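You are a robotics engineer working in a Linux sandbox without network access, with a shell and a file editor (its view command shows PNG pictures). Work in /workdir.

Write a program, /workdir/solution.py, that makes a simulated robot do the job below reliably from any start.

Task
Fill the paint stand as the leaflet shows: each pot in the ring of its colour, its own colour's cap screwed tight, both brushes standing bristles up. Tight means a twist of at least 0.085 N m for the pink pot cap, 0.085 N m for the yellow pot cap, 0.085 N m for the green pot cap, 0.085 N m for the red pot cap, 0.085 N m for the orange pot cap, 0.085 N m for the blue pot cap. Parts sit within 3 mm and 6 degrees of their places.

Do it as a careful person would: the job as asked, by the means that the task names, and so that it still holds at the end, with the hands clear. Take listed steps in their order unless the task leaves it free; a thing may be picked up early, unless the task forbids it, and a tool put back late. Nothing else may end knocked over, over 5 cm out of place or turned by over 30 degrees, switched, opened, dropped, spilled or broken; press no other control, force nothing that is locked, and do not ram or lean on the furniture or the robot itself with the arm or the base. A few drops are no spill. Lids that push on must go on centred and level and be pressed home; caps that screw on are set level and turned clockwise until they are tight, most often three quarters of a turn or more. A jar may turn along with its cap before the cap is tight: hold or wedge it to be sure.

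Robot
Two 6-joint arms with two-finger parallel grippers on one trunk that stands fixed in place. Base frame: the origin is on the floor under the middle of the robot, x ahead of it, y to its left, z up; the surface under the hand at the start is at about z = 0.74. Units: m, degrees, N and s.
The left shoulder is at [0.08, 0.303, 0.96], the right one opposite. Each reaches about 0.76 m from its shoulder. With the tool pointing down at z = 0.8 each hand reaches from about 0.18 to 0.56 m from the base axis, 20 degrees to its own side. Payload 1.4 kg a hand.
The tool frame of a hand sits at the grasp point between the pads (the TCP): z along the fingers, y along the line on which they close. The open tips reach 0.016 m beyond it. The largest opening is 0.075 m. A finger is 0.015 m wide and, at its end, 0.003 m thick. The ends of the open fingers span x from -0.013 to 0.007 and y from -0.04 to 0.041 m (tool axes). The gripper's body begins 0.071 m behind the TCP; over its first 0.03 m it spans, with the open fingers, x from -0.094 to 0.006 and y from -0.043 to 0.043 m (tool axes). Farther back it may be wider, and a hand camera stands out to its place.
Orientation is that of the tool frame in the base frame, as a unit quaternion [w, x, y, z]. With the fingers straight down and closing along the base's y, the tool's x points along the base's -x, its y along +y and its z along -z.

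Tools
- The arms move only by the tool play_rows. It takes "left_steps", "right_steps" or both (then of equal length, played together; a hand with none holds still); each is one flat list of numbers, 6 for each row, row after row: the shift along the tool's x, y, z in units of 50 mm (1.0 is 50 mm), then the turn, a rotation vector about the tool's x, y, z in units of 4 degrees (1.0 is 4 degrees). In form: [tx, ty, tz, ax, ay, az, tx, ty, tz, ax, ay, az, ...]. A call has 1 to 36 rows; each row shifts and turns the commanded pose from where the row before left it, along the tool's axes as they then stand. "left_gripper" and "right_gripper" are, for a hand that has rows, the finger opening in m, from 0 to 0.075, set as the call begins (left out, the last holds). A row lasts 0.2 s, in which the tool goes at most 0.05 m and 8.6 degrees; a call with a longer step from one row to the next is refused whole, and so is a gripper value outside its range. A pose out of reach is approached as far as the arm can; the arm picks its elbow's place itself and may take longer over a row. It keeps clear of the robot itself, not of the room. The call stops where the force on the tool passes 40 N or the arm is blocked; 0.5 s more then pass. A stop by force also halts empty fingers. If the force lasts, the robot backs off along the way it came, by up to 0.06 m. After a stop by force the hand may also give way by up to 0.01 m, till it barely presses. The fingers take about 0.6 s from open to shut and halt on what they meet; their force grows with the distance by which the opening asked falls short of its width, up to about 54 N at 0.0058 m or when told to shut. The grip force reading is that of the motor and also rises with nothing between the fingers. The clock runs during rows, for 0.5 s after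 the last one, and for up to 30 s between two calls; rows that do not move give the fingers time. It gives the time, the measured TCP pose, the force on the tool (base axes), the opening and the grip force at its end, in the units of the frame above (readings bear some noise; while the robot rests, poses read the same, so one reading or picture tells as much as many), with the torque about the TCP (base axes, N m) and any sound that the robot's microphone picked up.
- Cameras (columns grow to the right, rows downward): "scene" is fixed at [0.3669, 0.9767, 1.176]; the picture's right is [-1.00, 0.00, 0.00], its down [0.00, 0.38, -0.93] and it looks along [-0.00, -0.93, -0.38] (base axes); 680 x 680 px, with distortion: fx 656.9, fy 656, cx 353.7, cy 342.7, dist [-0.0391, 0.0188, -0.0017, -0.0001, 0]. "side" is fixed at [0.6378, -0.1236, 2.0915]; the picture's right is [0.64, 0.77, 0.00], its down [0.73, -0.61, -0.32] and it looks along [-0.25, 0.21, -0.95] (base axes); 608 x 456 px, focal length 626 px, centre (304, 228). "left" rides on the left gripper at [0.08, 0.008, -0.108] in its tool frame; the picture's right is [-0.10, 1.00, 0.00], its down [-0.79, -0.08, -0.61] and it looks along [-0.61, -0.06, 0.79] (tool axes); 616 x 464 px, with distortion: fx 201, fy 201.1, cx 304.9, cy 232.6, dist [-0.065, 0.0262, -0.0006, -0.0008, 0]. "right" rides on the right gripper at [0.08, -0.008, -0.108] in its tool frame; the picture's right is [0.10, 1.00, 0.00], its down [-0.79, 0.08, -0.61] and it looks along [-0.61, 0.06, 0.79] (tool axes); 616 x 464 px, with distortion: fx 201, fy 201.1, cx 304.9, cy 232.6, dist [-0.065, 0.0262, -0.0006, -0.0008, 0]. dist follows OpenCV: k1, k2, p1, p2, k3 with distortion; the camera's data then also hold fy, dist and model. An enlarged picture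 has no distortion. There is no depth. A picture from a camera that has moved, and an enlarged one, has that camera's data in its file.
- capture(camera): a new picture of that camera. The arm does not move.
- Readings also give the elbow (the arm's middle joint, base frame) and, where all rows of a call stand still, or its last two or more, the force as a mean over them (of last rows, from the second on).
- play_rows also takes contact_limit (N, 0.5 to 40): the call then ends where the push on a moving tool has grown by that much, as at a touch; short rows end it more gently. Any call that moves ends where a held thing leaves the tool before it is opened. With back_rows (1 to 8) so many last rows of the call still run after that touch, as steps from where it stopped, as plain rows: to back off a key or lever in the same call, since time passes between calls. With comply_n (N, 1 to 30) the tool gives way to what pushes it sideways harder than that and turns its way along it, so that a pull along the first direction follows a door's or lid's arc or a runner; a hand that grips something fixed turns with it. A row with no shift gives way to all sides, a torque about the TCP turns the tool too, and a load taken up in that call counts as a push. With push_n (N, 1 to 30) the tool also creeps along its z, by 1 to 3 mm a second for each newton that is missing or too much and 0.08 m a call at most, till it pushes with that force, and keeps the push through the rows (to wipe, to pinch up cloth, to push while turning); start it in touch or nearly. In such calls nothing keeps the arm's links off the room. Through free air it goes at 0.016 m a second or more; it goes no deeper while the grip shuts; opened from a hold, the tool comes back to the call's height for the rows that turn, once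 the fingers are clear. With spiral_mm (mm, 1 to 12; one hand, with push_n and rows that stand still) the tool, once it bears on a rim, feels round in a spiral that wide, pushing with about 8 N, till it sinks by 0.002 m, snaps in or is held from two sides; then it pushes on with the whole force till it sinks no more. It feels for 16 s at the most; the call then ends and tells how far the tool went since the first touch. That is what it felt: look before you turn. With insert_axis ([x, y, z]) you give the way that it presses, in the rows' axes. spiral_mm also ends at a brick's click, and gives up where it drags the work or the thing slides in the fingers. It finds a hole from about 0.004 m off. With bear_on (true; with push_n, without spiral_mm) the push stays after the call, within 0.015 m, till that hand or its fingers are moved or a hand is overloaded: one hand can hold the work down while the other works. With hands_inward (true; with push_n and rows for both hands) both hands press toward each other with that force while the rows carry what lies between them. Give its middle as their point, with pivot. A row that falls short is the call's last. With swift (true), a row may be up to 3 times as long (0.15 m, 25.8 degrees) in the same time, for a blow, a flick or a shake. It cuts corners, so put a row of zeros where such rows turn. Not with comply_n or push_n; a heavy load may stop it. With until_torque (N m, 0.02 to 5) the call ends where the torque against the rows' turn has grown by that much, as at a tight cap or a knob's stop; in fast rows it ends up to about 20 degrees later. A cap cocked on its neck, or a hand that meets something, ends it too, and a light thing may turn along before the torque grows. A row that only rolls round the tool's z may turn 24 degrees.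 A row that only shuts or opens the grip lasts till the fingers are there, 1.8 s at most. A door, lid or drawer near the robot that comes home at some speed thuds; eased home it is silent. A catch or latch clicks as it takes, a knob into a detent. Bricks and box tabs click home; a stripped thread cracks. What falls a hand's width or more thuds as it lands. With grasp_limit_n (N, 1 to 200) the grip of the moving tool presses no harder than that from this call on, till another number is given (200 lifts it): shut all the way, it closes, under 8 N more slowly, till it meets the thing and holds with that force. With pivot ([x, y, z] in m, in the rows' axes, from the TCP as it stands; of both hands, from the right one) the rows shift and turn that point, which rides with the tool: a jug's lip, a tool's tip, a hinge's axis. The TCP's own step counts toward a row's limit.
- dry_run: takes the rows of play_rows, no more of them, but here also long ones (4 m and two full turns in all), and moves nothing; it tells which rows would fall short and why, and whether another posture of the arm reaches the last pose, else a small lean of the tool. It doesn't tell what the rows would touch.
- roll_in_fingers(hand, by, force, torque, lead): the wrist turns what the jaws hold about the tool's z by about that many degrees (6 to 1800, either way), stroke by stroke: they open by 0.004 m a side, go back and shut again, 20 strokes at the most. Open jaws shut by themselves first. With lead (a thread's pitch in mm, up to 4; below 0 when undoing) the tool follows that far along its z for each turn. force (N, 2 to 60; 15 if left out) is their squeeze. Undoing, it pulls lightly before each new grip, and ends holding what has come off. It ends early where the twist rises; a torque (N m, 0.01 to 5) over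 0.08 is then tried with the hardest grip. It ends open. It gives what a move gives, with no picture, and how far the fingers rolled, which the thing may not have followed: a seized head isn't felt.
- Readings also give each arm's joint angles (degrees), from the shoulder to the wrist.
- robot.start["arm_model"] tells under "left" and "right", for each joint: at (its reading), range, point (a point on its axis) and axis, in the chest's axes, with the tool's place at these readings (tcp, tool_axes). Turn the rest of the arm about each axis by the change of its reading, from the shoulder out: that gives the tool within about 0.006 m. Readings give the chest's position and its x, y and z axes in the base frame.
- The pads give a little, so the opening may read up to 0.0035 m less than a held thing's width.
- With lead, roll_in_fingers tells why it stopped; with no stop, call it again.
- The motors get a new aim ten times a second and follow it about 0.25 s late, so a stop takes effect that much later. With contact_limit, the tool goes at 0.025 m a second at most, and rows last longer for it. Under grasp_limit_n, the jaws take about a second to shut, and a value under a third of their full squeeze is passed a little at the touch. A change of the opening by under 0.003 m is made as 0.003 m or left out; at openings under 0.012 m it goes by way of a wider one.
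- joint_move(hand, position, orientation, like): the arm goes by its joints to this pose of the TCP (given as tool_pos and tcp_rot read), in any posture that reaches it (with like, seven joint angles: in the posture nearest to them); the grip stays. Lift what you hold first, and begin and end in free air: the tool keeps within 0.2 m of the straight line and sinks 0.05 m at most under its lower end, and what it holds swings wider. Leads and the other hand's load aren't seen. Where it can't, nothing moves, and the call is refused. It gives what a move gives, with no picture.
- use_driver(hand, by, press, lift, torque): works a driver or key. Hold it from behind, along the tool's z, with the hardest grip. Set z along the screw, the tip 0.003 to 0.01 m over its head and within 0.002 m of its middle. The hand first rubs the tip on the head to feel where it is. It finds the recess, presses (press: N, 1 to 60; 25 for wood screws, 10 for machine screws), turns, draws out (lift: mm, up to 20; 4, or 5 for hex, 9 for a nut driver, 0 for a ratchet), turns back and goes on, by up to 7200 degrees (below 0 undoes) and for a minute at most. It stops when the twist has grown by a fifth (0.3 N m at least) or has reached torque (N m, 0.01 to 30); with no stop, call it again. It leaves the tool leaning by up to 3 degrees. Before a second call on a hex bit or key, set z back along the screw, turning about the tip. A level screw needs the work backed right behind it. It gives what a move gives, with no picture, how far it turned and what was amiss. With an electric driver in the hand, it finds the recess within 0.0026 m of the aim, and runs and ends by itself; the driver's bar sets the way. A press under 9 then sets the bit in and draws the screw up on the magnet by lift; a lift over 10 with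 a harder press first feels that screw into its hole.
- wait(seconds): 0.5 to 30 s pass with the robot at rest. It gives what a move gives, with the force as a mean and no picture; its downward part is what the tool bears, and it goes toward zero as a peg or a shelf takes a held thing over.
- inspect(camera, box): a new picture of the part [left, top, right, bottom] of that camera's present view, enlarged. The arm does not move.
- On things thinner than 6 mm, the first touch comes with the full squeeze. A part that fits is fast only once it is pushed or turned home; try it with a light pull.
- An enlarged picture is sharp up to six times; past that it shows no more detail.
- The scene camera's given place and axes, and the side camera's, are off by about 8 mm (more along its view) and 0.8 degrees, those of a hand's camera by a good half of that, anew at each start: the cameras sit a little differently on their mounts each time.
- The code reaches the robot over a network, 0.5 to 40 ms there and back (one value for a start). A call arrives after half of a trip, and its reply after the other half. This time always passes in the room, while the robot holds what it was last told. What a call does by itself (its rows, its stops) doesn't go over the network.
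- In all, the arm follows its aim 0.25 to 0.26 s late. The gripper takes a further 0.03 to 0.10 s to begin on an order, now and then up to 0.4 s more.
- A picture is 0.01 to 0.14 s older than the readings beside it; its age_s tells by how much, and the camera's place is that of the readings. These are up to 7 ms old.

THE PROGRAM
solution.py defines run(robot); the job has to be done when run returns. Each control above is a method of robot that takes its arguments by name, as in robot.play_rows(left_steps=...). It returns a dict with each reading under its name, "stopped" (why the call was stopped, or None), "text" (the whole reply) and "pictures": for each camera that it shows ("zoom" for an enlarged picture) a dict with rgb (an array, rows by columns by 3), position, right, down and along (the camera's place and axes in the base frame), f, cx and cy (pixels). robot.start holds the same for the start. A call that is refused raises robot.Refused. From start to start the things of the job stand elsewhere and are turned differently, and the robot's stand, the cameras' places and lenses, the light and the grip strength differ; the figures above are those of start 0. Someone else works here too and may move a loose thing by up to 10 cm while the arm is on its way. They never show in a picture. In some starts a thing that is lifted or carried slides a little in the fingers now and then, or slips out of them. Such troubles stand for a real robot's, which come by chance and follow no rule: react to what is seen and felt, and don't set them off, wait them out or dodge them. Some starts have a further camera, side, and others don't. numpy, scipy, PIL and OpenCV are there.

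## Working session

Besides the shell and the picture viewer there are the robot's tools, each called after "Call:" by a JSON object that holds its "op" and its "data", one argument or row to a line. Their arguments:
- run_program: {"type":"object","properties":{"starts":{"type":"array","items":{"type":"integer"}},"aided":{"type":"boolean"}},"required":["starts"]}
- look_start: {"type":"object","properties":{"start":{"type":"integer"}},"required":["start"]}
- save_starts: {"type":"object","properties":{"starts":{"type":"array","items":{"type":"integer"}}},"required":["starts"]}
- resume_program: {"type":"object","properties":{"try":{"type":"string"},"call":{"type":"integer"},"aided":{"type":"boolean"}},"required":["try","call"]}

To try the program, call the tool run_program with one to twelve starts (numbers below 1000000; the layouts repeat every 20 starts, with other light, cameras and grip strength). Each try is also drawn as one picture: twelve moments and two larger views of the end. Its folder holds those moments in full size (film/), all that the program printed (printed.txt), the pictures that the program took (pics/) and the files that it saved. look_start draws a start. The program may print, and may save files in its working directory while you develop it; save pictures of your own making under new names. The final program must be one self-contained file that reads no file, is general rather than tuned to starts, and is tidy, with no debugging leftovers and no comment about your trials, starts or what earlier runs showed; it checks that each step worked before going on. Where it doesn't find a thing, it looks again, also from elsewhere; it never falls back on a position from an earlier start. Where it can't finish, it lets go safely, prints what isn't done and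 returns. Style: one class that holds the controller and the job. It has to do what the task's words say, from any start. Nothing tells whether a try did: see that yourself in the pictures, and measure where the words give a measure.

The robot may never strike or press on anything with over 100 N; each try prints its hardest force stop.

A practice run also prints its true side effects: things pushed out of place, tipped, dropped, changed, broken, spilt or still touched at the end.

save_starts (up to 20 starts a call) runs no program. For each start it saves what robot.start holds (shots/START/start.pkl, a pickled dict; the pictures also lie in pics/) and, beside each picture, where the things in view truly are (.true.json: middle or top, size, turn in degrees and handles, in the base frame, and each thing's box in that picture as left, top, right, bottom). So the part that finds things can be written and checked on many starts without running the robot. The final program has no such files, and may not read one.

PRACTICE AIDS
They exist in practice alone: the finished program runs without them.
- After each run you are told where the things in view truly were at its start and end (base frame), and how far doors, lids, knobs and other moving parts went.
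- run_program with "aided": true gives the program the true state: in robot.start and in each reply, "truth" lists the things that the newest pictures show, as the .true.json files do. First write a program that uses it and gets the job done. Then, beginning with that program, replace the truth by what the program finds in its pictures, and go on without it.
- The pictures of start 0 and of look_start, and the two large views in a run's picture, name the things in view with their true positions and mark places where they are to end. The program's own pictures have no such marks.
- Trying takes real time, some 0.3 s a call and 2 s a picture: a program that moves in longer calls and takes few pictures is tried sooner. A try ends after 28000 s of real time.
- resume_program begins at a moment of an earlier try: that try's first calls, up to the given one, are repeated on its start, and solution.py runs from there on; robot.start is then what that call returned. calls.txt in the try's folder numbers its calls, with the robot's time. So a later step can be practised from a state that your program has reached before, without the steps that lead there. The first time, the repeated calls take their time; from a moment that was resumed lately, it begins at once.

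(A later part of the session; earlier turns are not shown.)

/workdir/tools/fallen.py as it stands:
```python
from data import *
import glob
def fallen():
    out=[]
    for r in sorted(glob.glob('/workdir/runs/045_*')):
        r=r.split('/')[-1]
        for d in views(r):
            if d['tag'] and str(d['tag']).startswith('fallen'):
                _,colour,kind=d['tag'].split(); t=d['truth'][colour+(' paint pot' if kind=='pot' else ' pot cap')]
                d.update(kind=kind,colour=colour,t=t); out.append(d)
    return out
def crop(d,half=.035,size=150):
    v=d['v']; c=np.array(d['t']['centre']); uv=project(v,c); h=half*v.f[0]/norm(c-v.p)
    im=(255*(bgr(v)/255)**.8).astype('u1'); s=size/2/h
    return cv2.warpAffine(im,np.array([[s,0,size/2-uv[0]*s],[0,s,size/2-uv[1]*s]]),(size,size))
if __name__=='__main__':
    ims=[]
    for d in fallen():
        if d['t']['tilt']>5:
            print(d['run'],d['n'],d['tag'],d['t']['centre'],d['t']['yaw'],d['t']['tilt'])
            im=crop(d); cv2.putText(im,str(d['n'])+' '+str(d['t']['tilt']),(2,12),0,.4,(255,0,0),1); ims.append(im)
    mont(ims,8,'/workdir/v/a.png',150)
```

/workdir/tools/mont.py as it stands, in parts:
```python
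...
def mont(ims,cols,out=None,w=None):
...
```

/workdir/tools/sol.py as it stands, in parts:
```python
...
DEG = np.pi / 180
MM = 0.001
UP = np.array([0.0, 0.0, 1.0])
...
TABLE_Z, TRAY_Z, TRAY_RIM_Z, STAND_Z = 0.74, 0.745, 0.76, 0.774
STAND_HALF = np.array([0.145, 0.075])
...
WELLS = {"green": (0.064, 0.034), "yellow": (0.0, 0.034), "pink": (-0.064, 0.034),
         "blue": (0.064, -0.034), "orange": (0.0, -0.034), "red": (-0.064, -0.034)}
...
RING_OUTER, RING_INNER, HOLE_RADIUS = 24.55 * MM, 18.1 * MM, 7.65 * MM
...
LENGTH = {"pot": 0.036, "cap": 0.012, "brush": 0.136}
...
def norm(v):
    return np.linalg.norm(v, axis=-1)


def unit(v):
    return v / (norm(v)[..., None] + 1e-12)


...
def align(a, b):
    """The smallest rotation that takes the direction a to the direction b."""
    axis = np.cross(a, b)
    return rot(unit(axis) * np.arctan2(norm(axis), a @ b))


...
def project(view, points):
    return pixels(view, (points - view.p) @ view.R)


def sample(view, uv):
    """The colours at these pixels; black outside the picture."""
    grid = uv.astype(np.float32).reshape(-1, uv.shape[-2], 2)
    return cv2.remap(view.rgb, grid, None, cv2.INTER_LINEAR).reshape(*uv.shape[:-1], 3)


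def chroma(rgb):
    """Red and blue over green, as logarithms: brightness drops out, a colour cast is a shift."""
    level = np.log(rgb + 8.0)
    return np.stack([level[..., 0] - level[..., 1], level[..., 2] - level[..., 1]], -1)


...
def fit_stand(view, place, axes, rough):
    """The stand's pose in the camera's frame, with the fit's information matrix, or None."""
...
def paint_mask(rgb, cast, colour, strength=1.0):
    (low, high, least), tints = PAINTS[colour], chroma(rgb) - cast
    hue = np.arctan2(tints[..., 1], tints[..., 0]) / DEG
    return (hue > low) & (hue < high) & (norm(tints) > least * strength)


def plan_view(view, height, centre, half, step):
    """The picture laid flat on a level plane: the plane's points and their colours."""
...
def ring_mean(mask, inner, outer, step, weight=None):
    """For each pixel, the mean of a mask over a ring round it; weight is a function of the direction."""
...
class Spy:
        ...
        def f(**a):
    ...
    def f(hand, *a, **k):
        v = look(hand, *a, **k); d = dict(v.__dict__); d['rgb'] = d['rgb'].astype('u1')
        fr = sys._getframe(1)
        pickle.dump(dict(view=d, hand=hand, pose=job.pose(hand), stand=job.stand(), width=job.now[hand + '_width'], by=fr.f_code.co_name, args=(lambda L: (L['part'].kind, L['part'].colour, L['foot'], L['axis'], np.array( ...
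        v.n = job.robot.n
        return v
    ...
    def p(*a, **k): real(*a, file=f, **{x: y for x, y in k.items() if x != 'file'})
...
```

View /workdir/v/a.png

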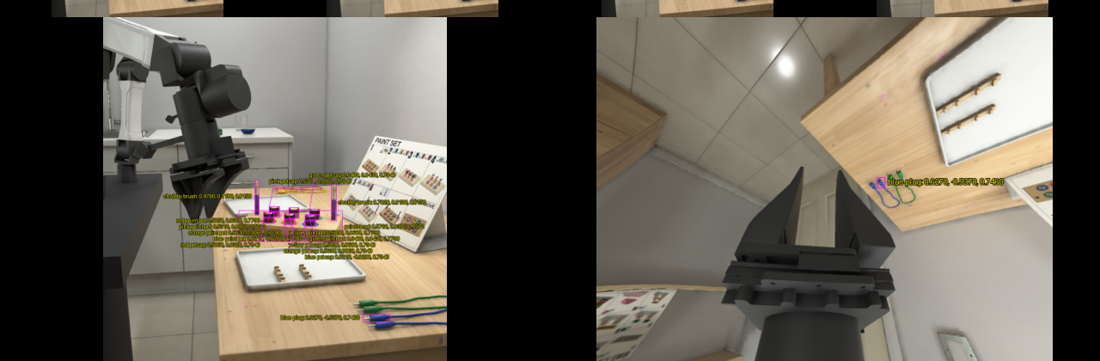

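```bash
cd /workdir/tools && python3 -c "import scipy,numpy,cv2; print(scipy.__version__,numpy.__version__,cv2.__version__)"; nproc; cat > shape0.py <<'E'
from fallen import *
from scipy.optimize import differential_evolution
# zones along the profile (mm), and the shares of own paint, black, white, other
SHAPE_RADIUS = {"pot": 0.015, "cap": 0.0157}
ZONES = {"pot": ((4.5, 19.0), ((0.7, 0.07, 0.15, 0.08), (0.35, 0.15, 0.42, 0.08), (0.87, 0.03, 0.06, 0.04))),
         "cap": ((-1.7, 16.4), ((0.75, 0.12, 0.07, 0.06), (0.03, 0.85, 0.07, 0.05), (0.45, 0.08, 0.42, 0.05)))}

def colour_classes(view, rgb, colour):
    level, tint = rgb.max(-1) / np.percentile(view.rgb[::4, ::4].max(-1), 80), norm(chroma(rgb) - view.cast)
    return np.select([paint_mask(rgb, view.cast, colour), (level < 0.45) & (tint < 0.5), tint < 0.22], [0, 1, 2], 3)

def zones_met(kind, rays, middles, axes):
    """For parts at these middles and axes, the zone that each ray from the origin meets first; 3 for none."""
    radius, half = SHAPE_RADIUS[kind], LENGTH[kind] / 2
    rise, level = axes @ rays.T + 1e-9, (middles * axes).sum(1)[:, None]
    a, b, c = 1 - rise ** 2 + 1e-9, middles @ rays.T - level * rise, (middles ** 2).sum(1)[:, None] - level ** 2
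    chord = np.sqrt(np.maximum(b * b - a * (c - radius ** 2), 0)) / a
    entry = np.maximum(b / a - chord, level / rise - half / np.abs(rise))
    met = entry < np.minimum(b / a + chord, level / rise + half / np.abs(rise))
    height, inward = entry * rise - level, radius - np.sqrt(np.abs(c - 2 * b * entry + a * entry ** 2))
    return np.where(met, np.digitize((half + height + np.sign(height) * inward) / MM, ZONES[kind][0]), 3)

def fit_shape(view, kind, colour, middle, seed=0):
    offsets = np.arange(-0.036, 0.037, 0.0015)
    plane = np.stack([*np.meshgrid(offsets, offsets), np.zeros((49, 49))], -1).reshape(-1, 3)
    points = middle + plane @ align(-UP, unit(middle - view.p)).T
    classes = colour_classes(view, sample(view, project(view, points)), colour)
    around = np.bincount(classes[norm(plane) > 0.03], minlength=4)
    odds = np.log(np.vstack([ZONES[kind][1] / (around / around.sum() + 0.05), np.ones(4)]))[:, classes]
    rays = unit(points - view.p)
    def unpack(v):
        x, y, nearer, lean, turn = v
        way = (middle - view.p) + np.stack([x, y, 0 * x], -1)
        return way * (1 - nearer)[..., None], np.stack([np.sin(lean) * np.cos(turn), np.sin(lean) * np.sin(turn), np.cos(lean)], -1)
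    def cost(v):
        return -odds[zones_met(kind, rays, *unpack(v)), np.arange(len(rays))].sum(1) * (1 - v[2]) ** 0
    fit = differential_evolution(cost, [(-0.015, 0.015)] * 2 + [(-0.15, 0.15), (0, np.pi), (-4, 4)], popsize=24, maxiter=60,
                                 seed=seed, tol=0.002, polish=False, vectorized=True, updating="deferred")
    m, axis = unpack(fit.x)
    view.dbg = (classes.reshape(49, 49), zones_met(kind, rays, m[None], axis[None]).reshape(49, 49), sample(view, project(view, points)).reshape(49, 49, 3))
    return -fit.fun, view.p + m, axis

def candidates(view, colour, height, centre, half):
    step = 2 * MM
    grid, rgb = plan_view(view, height, centre, half, step)
    share = ring_mean(paint_mask(rgb, view.cast, colour), 0, 0.016, step)
    peaks = (share == cv2.dilate(share, np.ones((17, 17)))) & (share > 0.15)
    return grid[peaks][np.argsort(-share[peaks])], np.sort(share[peaks])[::-1]

def draw(v, text):
    cl, z, rgb = v.dbg
    a = cv2.resize((255 * (np.clip(rgb, 0, 255) / 255) ** .8).astype('u1')[..., ::-1], (147, 147), interpolation=cv2.INTER_LINEAR)
    z = cv2.resize(z.astype('u1'), (147, 147), interpolation=cv2.INTER_NEAREST)
    e = cv2.morphologyEx(z, cv2.MORPH_GRADIENT, np.ones((2, 2))) > 0; a[e] = (255, 255, 0)
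    cv2.putText(a, text, (2, 12), 0, .4, (255, 0, 0), 1); return a

if __name__ == '__main__':
    import time
    ims = []
    for d in fallen():
        if d['t']['tilt'] < 5: continue
        v = d['v']; c = np.array(d['t']['centre']); t0 = time.time()
        cs, sh = candidates(v, d['colour'], c[2], c, .09)
        res = [(fit_shape(v, d['kind'], d['colour'], x), v.dbg) for x in cs[:3]]
        if not res: print(d['n'], 'none'); continue
        (s, m, ax), v.dbg = max(res, key=lambda r: r[0][0])
        print(d['run'][-3:], d['n'], d['tag'][7:], 'true', d['t']['tilt'], d['t']['yaw'], '|', round(np.arccos(ax[2]) / DEG), round(np.arctan2(ax[1], ax[0]) / DEG), np.round((m - c) / MM), [round(r[0][0]) for r in res], np.round(sh[:3], 2), round(time.time() - t0, 1))
        ims.append(draw(v, '%d %d' % (d['n'], s)))
    mont(ims, 8, '/workdir/v/a.png', 147)
E
python3 shape0.py
```

```text
1.16.1 2.3.5 4.12.0
2
121 295 red pot true 53 -28.0 | 53 95 [ 16. -12. -19.] [766, 767, -290] [0.99 0.99 0.2 ] 2.2
121 297 red pot true 53 -28.0 | 54 97 [ 18. -15. -19.] [735, -228] [0.98 0.34] 1.5
121 314 green cap true 180 -12.0 | 174 98 [-9. -6.  1.] [531, 506, 545] [0.66 0.57 0.57] 2.1
121 316 green cap true 180 -12.0 | 177 132 [-9. -9.  5.] [935, 888, 928] [0.83 0.83 0.83] 2.0
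121 332 yellow cap true 24 -47.0 | 26 -54 [-22. -13.  13.] [466, 459, 398] [0.36 0.36 0.36] 2.1
121 334 yellow cap true 24 -47.0 | 29 -62 [-29. -15.  21.] [569, 570, 567] [0.36 0.36 0.36] 2.0
121 400 orange cap true 180 -71.0 | 178 -24 [-9. -9. -1.] [913] [0.84] 0.6
121 402 orange cap true 180 -71.0 | 178 44 [ -8. -12.   1.] [904, 917] [0.84 0.84] 1.2
126 202 blue pot true 49 -125.0 | 61 62 [-20.  23.  24.] [792] [0.9] 0.7
126 204 blue pot true 49 -125.0 | 58 61 [-28.  29.  22.] [777] [0.94] 0.6
126 220 orange pot true 90 -8.0 | 77 84 [ -5.  23. -27.] [562] [0.68] 0.6
126 222 orange pot true 90 -8.0 | 79 92 [  5.  23. -27.] [633] [0.74] 0.6
126 238 red pot true 42 -55.0 | 34 -32 [  5.   7. -13.] [696] [0.95] 0.6
126 240 red pot true 42 -55.0 | 36 -36 [ 18.   1. -19.] [622] [0.89] 0.7
126 275 yellow cap true 180 -48.0 | 112 -134 [  3.   9. -33.] [127, 157] [0.35 0.35] 1.3
126 277 yellow cap true 180 -48.0 | 179 89 [ 0. 12. -3.] [879, 883, 855] [0.81 0.81 0.81] 1.7
126 294 pink cap true 180 75.0 | 172 -122 [-6. 14.  8.] [494] [0.91] 0.6
126 296 pink cap true 180 75.0 | 144 -26 [-36.  53.  29.] [350, 295, 452] [1. 1. 1.] 2.0
126 332 orange cap true 180 173.0 | 157 -48 [ 11.   7. -14.] [573, 2] [0.83 0.31] 1.3
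126 334 orange cap true 180 173.0 | 142 -44 [ 29.  -6. -34.] [229, 217, 185] [0.67 0.67 0.67] 1.9
126 351 red cap true 23 -151.0 | 22 -52 [-4.  6. 14.] [579, 597, 602] [0.39 0.39 0.39] 2.0
126 353 red cap true 23 -151.0 | 20 -70 [-7.  3.  5.] [508, 540, 539] [0.37 0.37 0.37] 2.0
127 135 yellow pot true 30 171.0 | 27 70 [ 11. -16.  -9.] [704, 740] [0.99 0.99] 1.5
127 137 yellow pot true 30 171.0 | 37 67 [ 26. -28. -24.] [592, 603, 640] [0.98 0.98 0.98] 2.3
127 237 orange pot true 90 -92.0 | 74 -1 [ 21. -12. -32.] [370] [0.55] 0.8
127 239 orange pot true 90 -92.0 | 146 -165 [ 14. -10. -12.] [590, 477] [0.72 0.52] 1.6
300 none
127 302 green cap true 90 80.0 | 28 -72 [-15. -15.  13.] [627, 600, 602] [0.22 0.22 0.22] 2.0
134 243 orange pot true 90 -152.0 | 41 155 [ 12.  13. -13.] [988] [0.93] 0.6
134 245 orange pot true 90 -152.0 | 55 155 [ 18.  14. -20.] [917] [0.91] 0.7
134 273 green cap true 180 -112.0 | 166 -60 [-33.  22.  25.] [705] [0.98] 0.7
134 275 green cap true 180 -112.0 | 135 -36 [-15.  14.   9.] [318] [0.98] 0.7
134 309 pink cap true 16 -46.0 | 168 -91 [12.  9. -9.] [541, 544] [0.41 0.41] 1.3
134 311 pink cap true 16 -46.0 | 21 -172 [ 19.  14. -11.] [230, 428, 402] [0.52 0.4  0.4 ] 2.0
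139 75 green pot true 90 0.0 | 90 -89 [  5.  16. -33.] [496, -223, -170] [0.56 0.27 0.27] 2.0
139 77 green pot true 90 0.0 | 90 -91 [ 18.  16. -32.] [598, -202, -163] [0.6  0.28 0.28] 2.2
139 137 pink pot true 90 166.0 | 87 -101 [ -1.  14. -33.] [658, 803, 820] [0.7 0.7 0.7] 1.9
139 139 pink pot true 90 166.0 | 91 -102 [ 15.  14. -32.] [766, -306, -284] [0.69 0.29 0.29] 2.2
139 197 orange pot true 180 111.0 | 14 -157 [-12.  21. -12.] [863] [0.9] 0.8
139 199 orange pot true 180 111.0 | 178 42 [-19.  17.  -3.] [795] [0.92] 0.6
139 257 green cap true 180 -171.0 | 179 -43 [-2. 19. -3.] [813, 838] [0.75 0.75] 1.5
139 259 green cap true 180 -171.0 | 178 -59 [-2. 19. -4.] [572, 588, 590] [0.66 0.66 0.66] 2.2
139 275 yellow cap true 95 -26.0 | 175 23 [-71.  38.  31.] [938] [0.99] 0.7
139 277 yellow cap true 95 -26.0 | 144 -10 [-76.  38.  20.] [758] [1.] 0.7
139 349 red cap true 180 -126.0 | 175 -88 [-4. 14.  4.] [953, 951] [0.87 0.87] 1.3
139 351 red cap true 180 -126.0 | 178 -59 [-5. 17.  4.] [800] [0.89] 0.6
```

View /workdir/v/a.png

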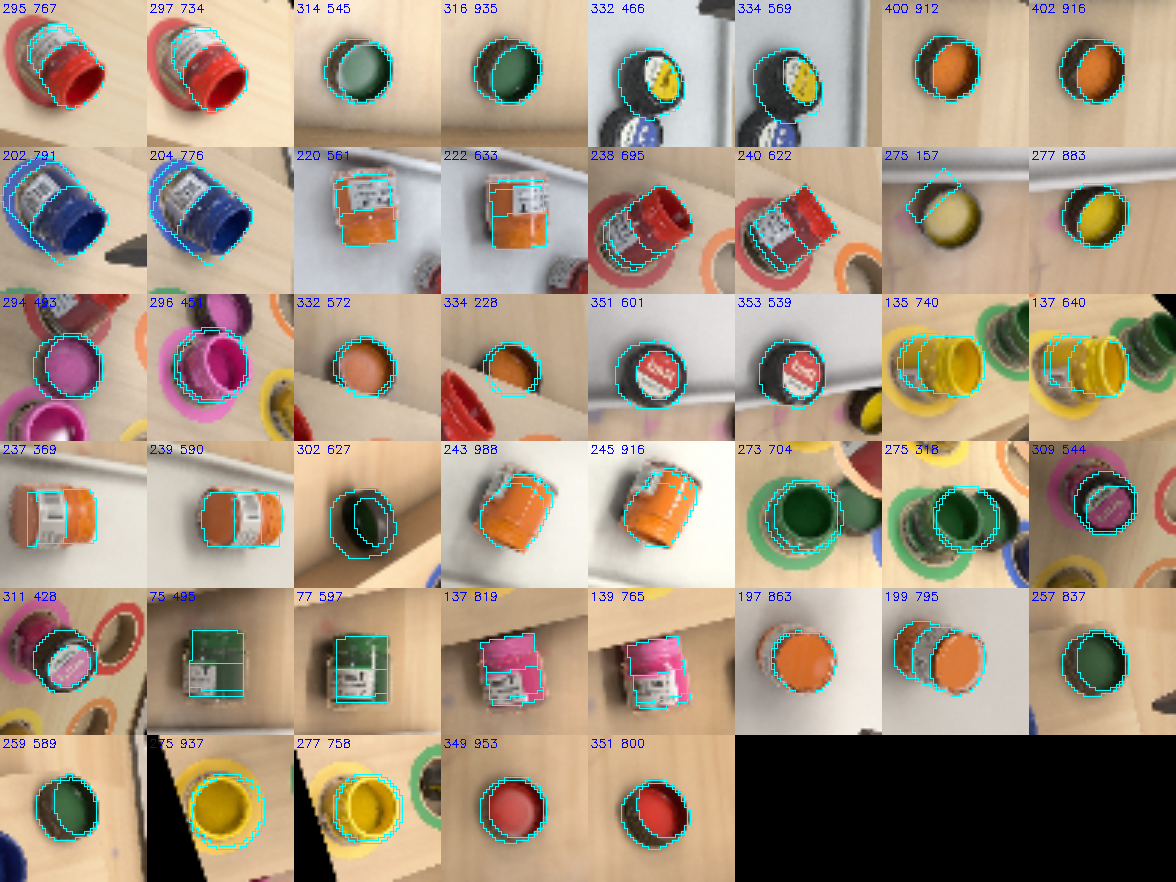

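```bash
cd /workdir/tools && cat > shape1.py <<'E'
from fallen import *
from scipy.optimize import differential_evolution
from shape0 import draw
SHAPES = {"pot": (0.0143, 0.017, (3.0, 17.5), ((0.7, 0.07, 0.15, 0.08), (0.35, 0.15, 0.42, 0.08), (0.87, 0.03, 0.06, 0.04))),
          "cap": (0.0157, 0.006, (-1.7, 16.4), ((0.7, 0.12, 0.08, 0.1), (0.02, 0.85, 0.07, 0.06), (0.45, 0.08, 0.42, 0.05)))}

def colour_classes(view, points, colour, well, pot_in):
    rgb = sample(view, project(view, points))
    level, tint = rgb.max(-1) / np.percentile(view.rgb[::4, ::4].max(-1), 80), norm(chroma(rgb) - view.cast)
    rays = unit(points - view.p)
    off = norm(view.p + rays * (well[2] - view.p[2]) / rays[..., 2:] - well)
    known = (off < RING_OUTER + 2 * MM) & (off > RING_INNER - MM)
    if pot_in:
        for h in (0, .012, .023):
            known |= norm(view.p + rays * (well[2] + h - view.p[2]) / rays[..., 2:] - well - h * UP) < .0175
    paint = paint_mask(rgb, view.cast, colour)
    return np.select([(level == 0) | paint & known, paint, (level < 0.45) & (tint < 0.5), tint < 0.22], [4, 0, 1, 2], 3)

def zones_met(kind, rays, middles, axes):
    radius, half, bounds, _ = SHAPES[kind]
    rise, level = axes @ rays.T + 1e-9, (middles * axes).sum(1)[:, None]
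    a, b, c = 1 - rise ** 2 + 1e-9, middles @ rays.T - level * rise, (middles ** 2).sum(1)[:, None] - level ** 2
    chord = np.sqrt(np.maximum(b * b - a * (c - radius ** 2), 0)) / a
    entry = np.maximum(b / a - chord, level / rise - half / np.abs(rise))
    met = entry < np.minimum(b / a + chord, level / rise + half / np.abs(rise))
    height, inward = entry * rise - level, radius - np.sqrt(np.abs(c - 2 * b * entry + a * entry ** 2))
    return np.where(met, np.digitize((half + height + np.sign(height) * inward) / MM, bounds), 3)

def fit_shape(view, kind, colour, middle, well, pot_in, steady, seed=0):
    offsets = np.arange(-0.036, 0.037, 0.0015)
    plane = np.stack([*np.meshgrid(offsets, offsets), np.zeros((49, 49))], -1).reshape(-1, 3)
    points = middle + plane @ align(-UP, unit(middle - view.p)).T
    classes = colour_classes(view, points, colour, well, pot_in)
    around = np.bincount(classes[norm(plane) > 0.03], minlength=5)[:4] + 1
    odds = np.pad(np.log(SHAPES[kind][3] / (around / around.sum() + 0.05)), (0, 1))[:, classes]
    rays = unit(points - view.p)
    def unpack(v):
        x, y, z, lean, turn = v
        way = (middle - view.p) + np.stack([x, y, 0 * x], -1)
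        return way * (1 + z / way[..., 2])[..., None], np.stack([np.sin(lean) * np.cos(turn), np.sin(lean) * np.sin(turn), np.cos(lean)], -1)
    def cost(v):
        return -odds[zones_met(kind, rays, *unpack(v)), np.arange(len(rays))].sum(1) + 10 * (v[2] / .006) ** 2 + steady * np.abs(np.sin(2 * v[3]))
    fits = [differential_evolution(cost, [(-0.015, 0.015)] * 2 + [(-0.02, 0.02), leans, (-4, 4)], popsize=10, maxiter=40,
                                 seed=seed, tol=0.002, polish=False, vectorized=True, updating="deferred") for leans in ((0, 1.1), (1.4, 1.75), (2.6, np.pi))]
    fit = min(fits, key=lambda f: f.fun)
    m, axis = unpack(fit.x)
    view.dbg = (classes.reshape(49, 49), zones_met(kind, rays, m[None], axis[None]).reshape(49, 49), sample(view, project(view, points)).reshape(49, 49, 3))
    return -fit.fun, view.p + m, axis, [round(-f.fun) for f in fits]

def find(d, kind, colour, centre, half=.09):
    v = d['v']; place, axes = d['stand']; well = place + axes @ np.r_[WELLS[colour], 0]
    step = 2 * MM
    grid, _ = plan_view(v, STAND_Z + .01, centre, half, step)
    share = cv2.GaussianBlur((colour_classes(v, grid, colour, well, kind == 'cap') == 0).astype('f4'), (0, 0), 4)
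    peaks = (share == cv2.dilate(share, np.ones((17, 17)))) & (share > 0.15)
    res = []
    for m in grid[peaks][np.argsort(-share[peaks])][:3]:
        on = (np.abs((m - place) @ axes)[:2] < STAND_HALF).all()
        if not on: m = v.p + (m - v.p) * (TRAY_Z + SHAPES[kind][1] - .002 - v.p[2]) / (m - v.p)[2]
        res.append((fit_shape(v, kind, colour, m, well, kind == 'cap', 30 if on or kind == 'cap' else 200), v.dbg))
    return res

if __name__ == '__main__':
    import time
    ims = []
    for d in fallen():
        if d['t']['tilt'] < 5: continue
        v = d['v']; c = np.array(d['t']['centre']); t0 = time.time()
        learnt = fit_stand(v, *d['stand'], True)
        if learnt is not None and norm((c - d['stand'][0])[:2]) < .16:
            R, t, _ = learnt; v.R = d['stand'][1] @ R.T; v.p = d['stand'][0] - v.R @ t
        res = find(d, d['kind'], d['colour'], c)
        if not res: print(d['n'], 'none'); continue
        (s, m, ax, alt), v.dbg = max(res, key=lambda r: r[0][0])
        print(d['run'][-3:], d['n'], d['tag'][7:], d['t']['tilt'], '|', round(np.arccos(ax[2]) / DEG), round(np.arctan2(ax[1], ax[0]) / DEG), np.round((m - c) / MM), alt, [round(r[0][0]) for r in res])
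        ims.append(draw(v, '%d %d' % (d['n'], s)))
    mont(ims, 8, '/workdir/v/a.png', 147)
E
time python3 shape1.py
```

```text
121 295 red pot 53 | 55 102 [  6. -10.  -6.] [695, 629, 522] [695, 685, -447]
121 297 red pot 53 | 53 92 [  3. -10.  -5.] [714, 598, 441] [694, 714, -432]
121 314 green cap 180 | 180 -17 [-9. -6.  2.] [247, 67, 508] [508]
121 316 green cap 180 | 180 166 [-9. -6.  2.] [574, 400, 823] [823]
121 332 yellow cap 24 | 21 -61 [-12. -12.  -2.] [498, 235, 456] [498]
121 334 yellow cap 24 | 23 -61 [ -9. -13.  -2.] [518, 275, 467] [518]
121 400 orange cap 180 | 179 -77 [-11.  -9.   0.] [552, 368, 834] [834]
121 402 orange cap 180 | 179 -29 [ -9. -12.   1.] [552, 370, 825] [825]
126 202 blue pot 49 | 50 74 [-2. 19.  0.] [737, 681, 582] [737]
126 204 blue pot 49 | 44 152 [ 7. 21. -2.] [468, 446, 434] [468]
126 220 orange pot 90 | 90 84 [-13.  19.  -3.] [314, 558, 320] [558]
126 222 orange pot 90 | 90 85 [-12.  20.  -7.] [426, 612, 358] [612]
126 238 red pot 42 | 34 -33 [-1. 13.  0.] [821, 720, 690] [821, -563]
126 240 red pot 42 | 42 -36 [ 6.  9. -6.] [721, 553, 529] [721]
126 275 yellow cap 180 | 180 12 [ 1. 11.  3.] [-171, -39, 162] [162]
126 277 yellow cap 180 | 179 -97 [-2. 10.  1.] [575, 423, 821] [821]
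126 294 pink cap 180 | 179 98 [-6. 14.  5.] [525, 349, 847] [847]
126 296 pink cap 180 | 180 -157 [-7. 15.  3.] [374, 299, 622] [622]
126 332 orange cap 180 | 179 -80 [-1. 16.  2.] [249, 214, 550] [550]
126 334 orange cap 180 | 180 71 [ 3. 14. -4.] [-10, 93, 149] [149]
126 351 red cap 23 | 19 -62 [0. 9. 1.] [581, 269, 526] [581]
126 353 red cap 23 | 18 -75 [-2.  7. -1.] [484, 288, 423] [484]
127 135 yellow pot 30 | 27 69 [  5. -11.  -1.] [706, 640, 622] [706]
127 137 yellow pot 30 | 31 96 [ 10. -15.  -4.] [596, 514, 488] [596]
127 237 orange pot 90 | 90 -2 [ 7. -8. -8.] [44, 297, 163] [297]
127 239 orange pot 90 | 90 -4 [ 7. -9. -5.] [268, 639, 450] [639, 180]
300 none
127 302 green cap 90 | 18 -80 [ -1. -10.  -4.] [578, 560, 537] [578]
134 243 orange pot 90 | 90 122 [ 5. 12. -2.] [881, 949, 784] [949]
134 245 orange pot 90 | 90 120 [ 4. 12. -2.] [807, 930, 654] [930]
134 273 green cap 180 | 179 55 [ 7.  8. -2.] [157, 124, 337] [337]
134 275 green cap 180 | 180 120 [ 5.  9. -0.] [89, 76, 243] [243]
309 none
134 311 pink cap 16 | 22 -172 [ 22.  17. -13.] [415, 244, 343] [415]
139 75 green pot 90 | 90 -89 [-10.  15.   0.] [319, 550, 369] [550]
139 77 green pot 90 | 90 -89 [-3. 14. -7.] [285, 479, 283] [479]
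139 137 pink pot 90 | 90 -101 [-12.  15.  -5.] [531, 736, 560] [736]
139 139 pink pot 90 | 90 -100 [ -2.  15. -11.] [326, 624, 294] [624]
139 197 orange pot 180 | 0 -15 [-17.  18.  -3.] [817, 660, 762] [817]
139 199 orange pot 180 | 180 74 [-19.  17.  -4.] [624, 624, 779] [779]
139 257 green cap 180 | 179 -37 [-4. 21. -1.] [553, 422, 773] [773]
139 259 green cap 180 | 180 -20 [-3. 21. -2.] [380, 261, 563] [563]
275 none
139 277 yellow cap 95 | 93 95 [-9. 17.  1.] [114, 326, 87] [326]
139 349 red cap 180 | 177 -131 [-4. 16.  6.] [537, 260, 891] [891]
139 351 red cap 180 | 178 -51 [-4. 16.  3.] [493, 390, 798] [798]
real	0m32.265s
user	0m31.365s
sys	0m0.877s
```

```bash
cd /workdir && cat tools/ed.py; grep -h "^AT" runs/04[0-3]*/log.txt | python3 -c "
import sys,re,numpy as np
a=np.array([[float(x) for x in re.findall(r'-?\d+\.?\d*',l)[1:4]] for l in sys.stdin]); print(len(a),a.mean(0).round(1),a.std(0).round(1),np.abs(a).max(0)); print(np.sort(np.linalg.norm(a,axis=1))[-8:].round(1))"; grep -h "^MEET" runs/0[34]*/log.txt | cut -c1-170 | tail -8; cat tools/offplan.py; cat exp/r.py
```

```text
G,V,T,C,P,J,W=['/workdir/src/'+n for n in '10_geometry.py 20_vision.py 30_parts.py 40_control.py 50_plan.py 60_job.py 90_run.py'.split()]
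def sub(p, old, new, n=1):
    s=open(p).read(); assert s.count(old)==n, (p, old[:60], s.count(old)); open(p,'w').write(s.replace(old,new))
def span(p, start, end, new):
    s=open(p).read(); a=s.index(start); b=s.index(end,a) if end else len(s); open(p,'w').write(s[:a]+new+s[b:])
121 [ 0.7 -0.1 -0.4] [1.3 1.1 1.1] [5.6 4.7 2.8]
[3.8 4.2 4.5 4.6 4.7 5.2 5.8 6.4]
MEET 0.04589441993173193 (array([ 0.3527, -0.0086,  1.0631]), array([-0.4316,  0.27  ,  0.8607]), array([ 1.3958, -1.4522]))
MEET 0.04815310879553796 (array([0.3578, 0.0309, 0.9944]), array([-0.4539,  0.2492,  0.8555]), array([ 1.7158, -1.4257]))
MEET 0.03771635063125213 (array([0.3568, 0.0058, 1.0024]), array([-0.46  ,  0.2745,  0.8444]), array([ 1.603 , -1.5386]))
MEET 0.05154124768094985 (array([0.3425, 0.0123, 1.0455]), array([-0.5506,  0.1357,  0.8237]), array([ 1.5612, -1.5804]))
MEET 0.03972605396557383 (array([0.3605, 0.0017, 1.0025]), array([-0.464 ,  0.2743,  0.8423]), array([ 1.5764, -1.5651]))
MEET 5.410235181421954 (array([0.362 , 0.0306, 0.9536]), array([-0.4539, -0.0327,  0.8905]), array([ 1.8018, -1.3395]))
MEET 0.043635549805241446 (array([0.3603, 0.0087, 1.0024]), array([-0.4623,  0.2709,  0.8443]), array([ 1.627 , -1.5146]))
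MEET 0.04489584227775663 (array([0.3553, 0.0152, 1.001 ]), array([-0.4547,  0.2731,  0.8477]), array([ 1.6587, -1.4825]))
from data import *
from lay import layout
import builtins
real=print
def job(s):
    st=pickle.load(open(f'/workdir/shots/{s}/start.pkl','rb'))
    j=PaintStandJob(SimpleNamespace(start=st,n=0,truth={})); T=layout(s)
    return j,T
if __name__=='__main__':
  import sol
  for s in map(int,sys.argv[1:]):
    j,T=job(s); c=T['paint stand']; j.state[36:]=[*c['centre'][:2],c['yaw']*DEG]; j.stand_found=True
    j.robot.truth=T
    for h in (0,18): j.state[h+1:h+4]=np.array([1.5,0,1.5])*DEG*0
    for p in j.parts: p.foot,p.axis=true_part(j,p)
    out=[]; sol.print=lambda *a,**k: None
    for p in j.parts:
        try:
            hand,grasp,hd,on=j.route(p); t=f'{hand[0]}{round(grasp[1]/DEG)}'+'*'*len(on)
            p.spot=p.home.copy(); p.foot=j.on_stand(p.spot); p.axis=UP
            if p.kind=='cap':
                h,g,hd=j.best_stance(p,[(0.006,t) for _,t in grasps('cap')],25*DEG); a,b=j.turn_range(h,p,g,hd); t+=f'/{h[0]}{round(g[1]/DEG)}:{round((a-b)/DEG)}'
            p.done=True
        except RuntimeError as e: t='FAIL'
        out.append(t)
    real(s,np.round(c['centre'][:2],2),*out,flush=True)
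def run(robot):
    say = quiet(); j = restore(robot, CK); record(j); j.troubles = []; j.patience = PATIENCE
    rest_of_job(j, say, UPTO)
```

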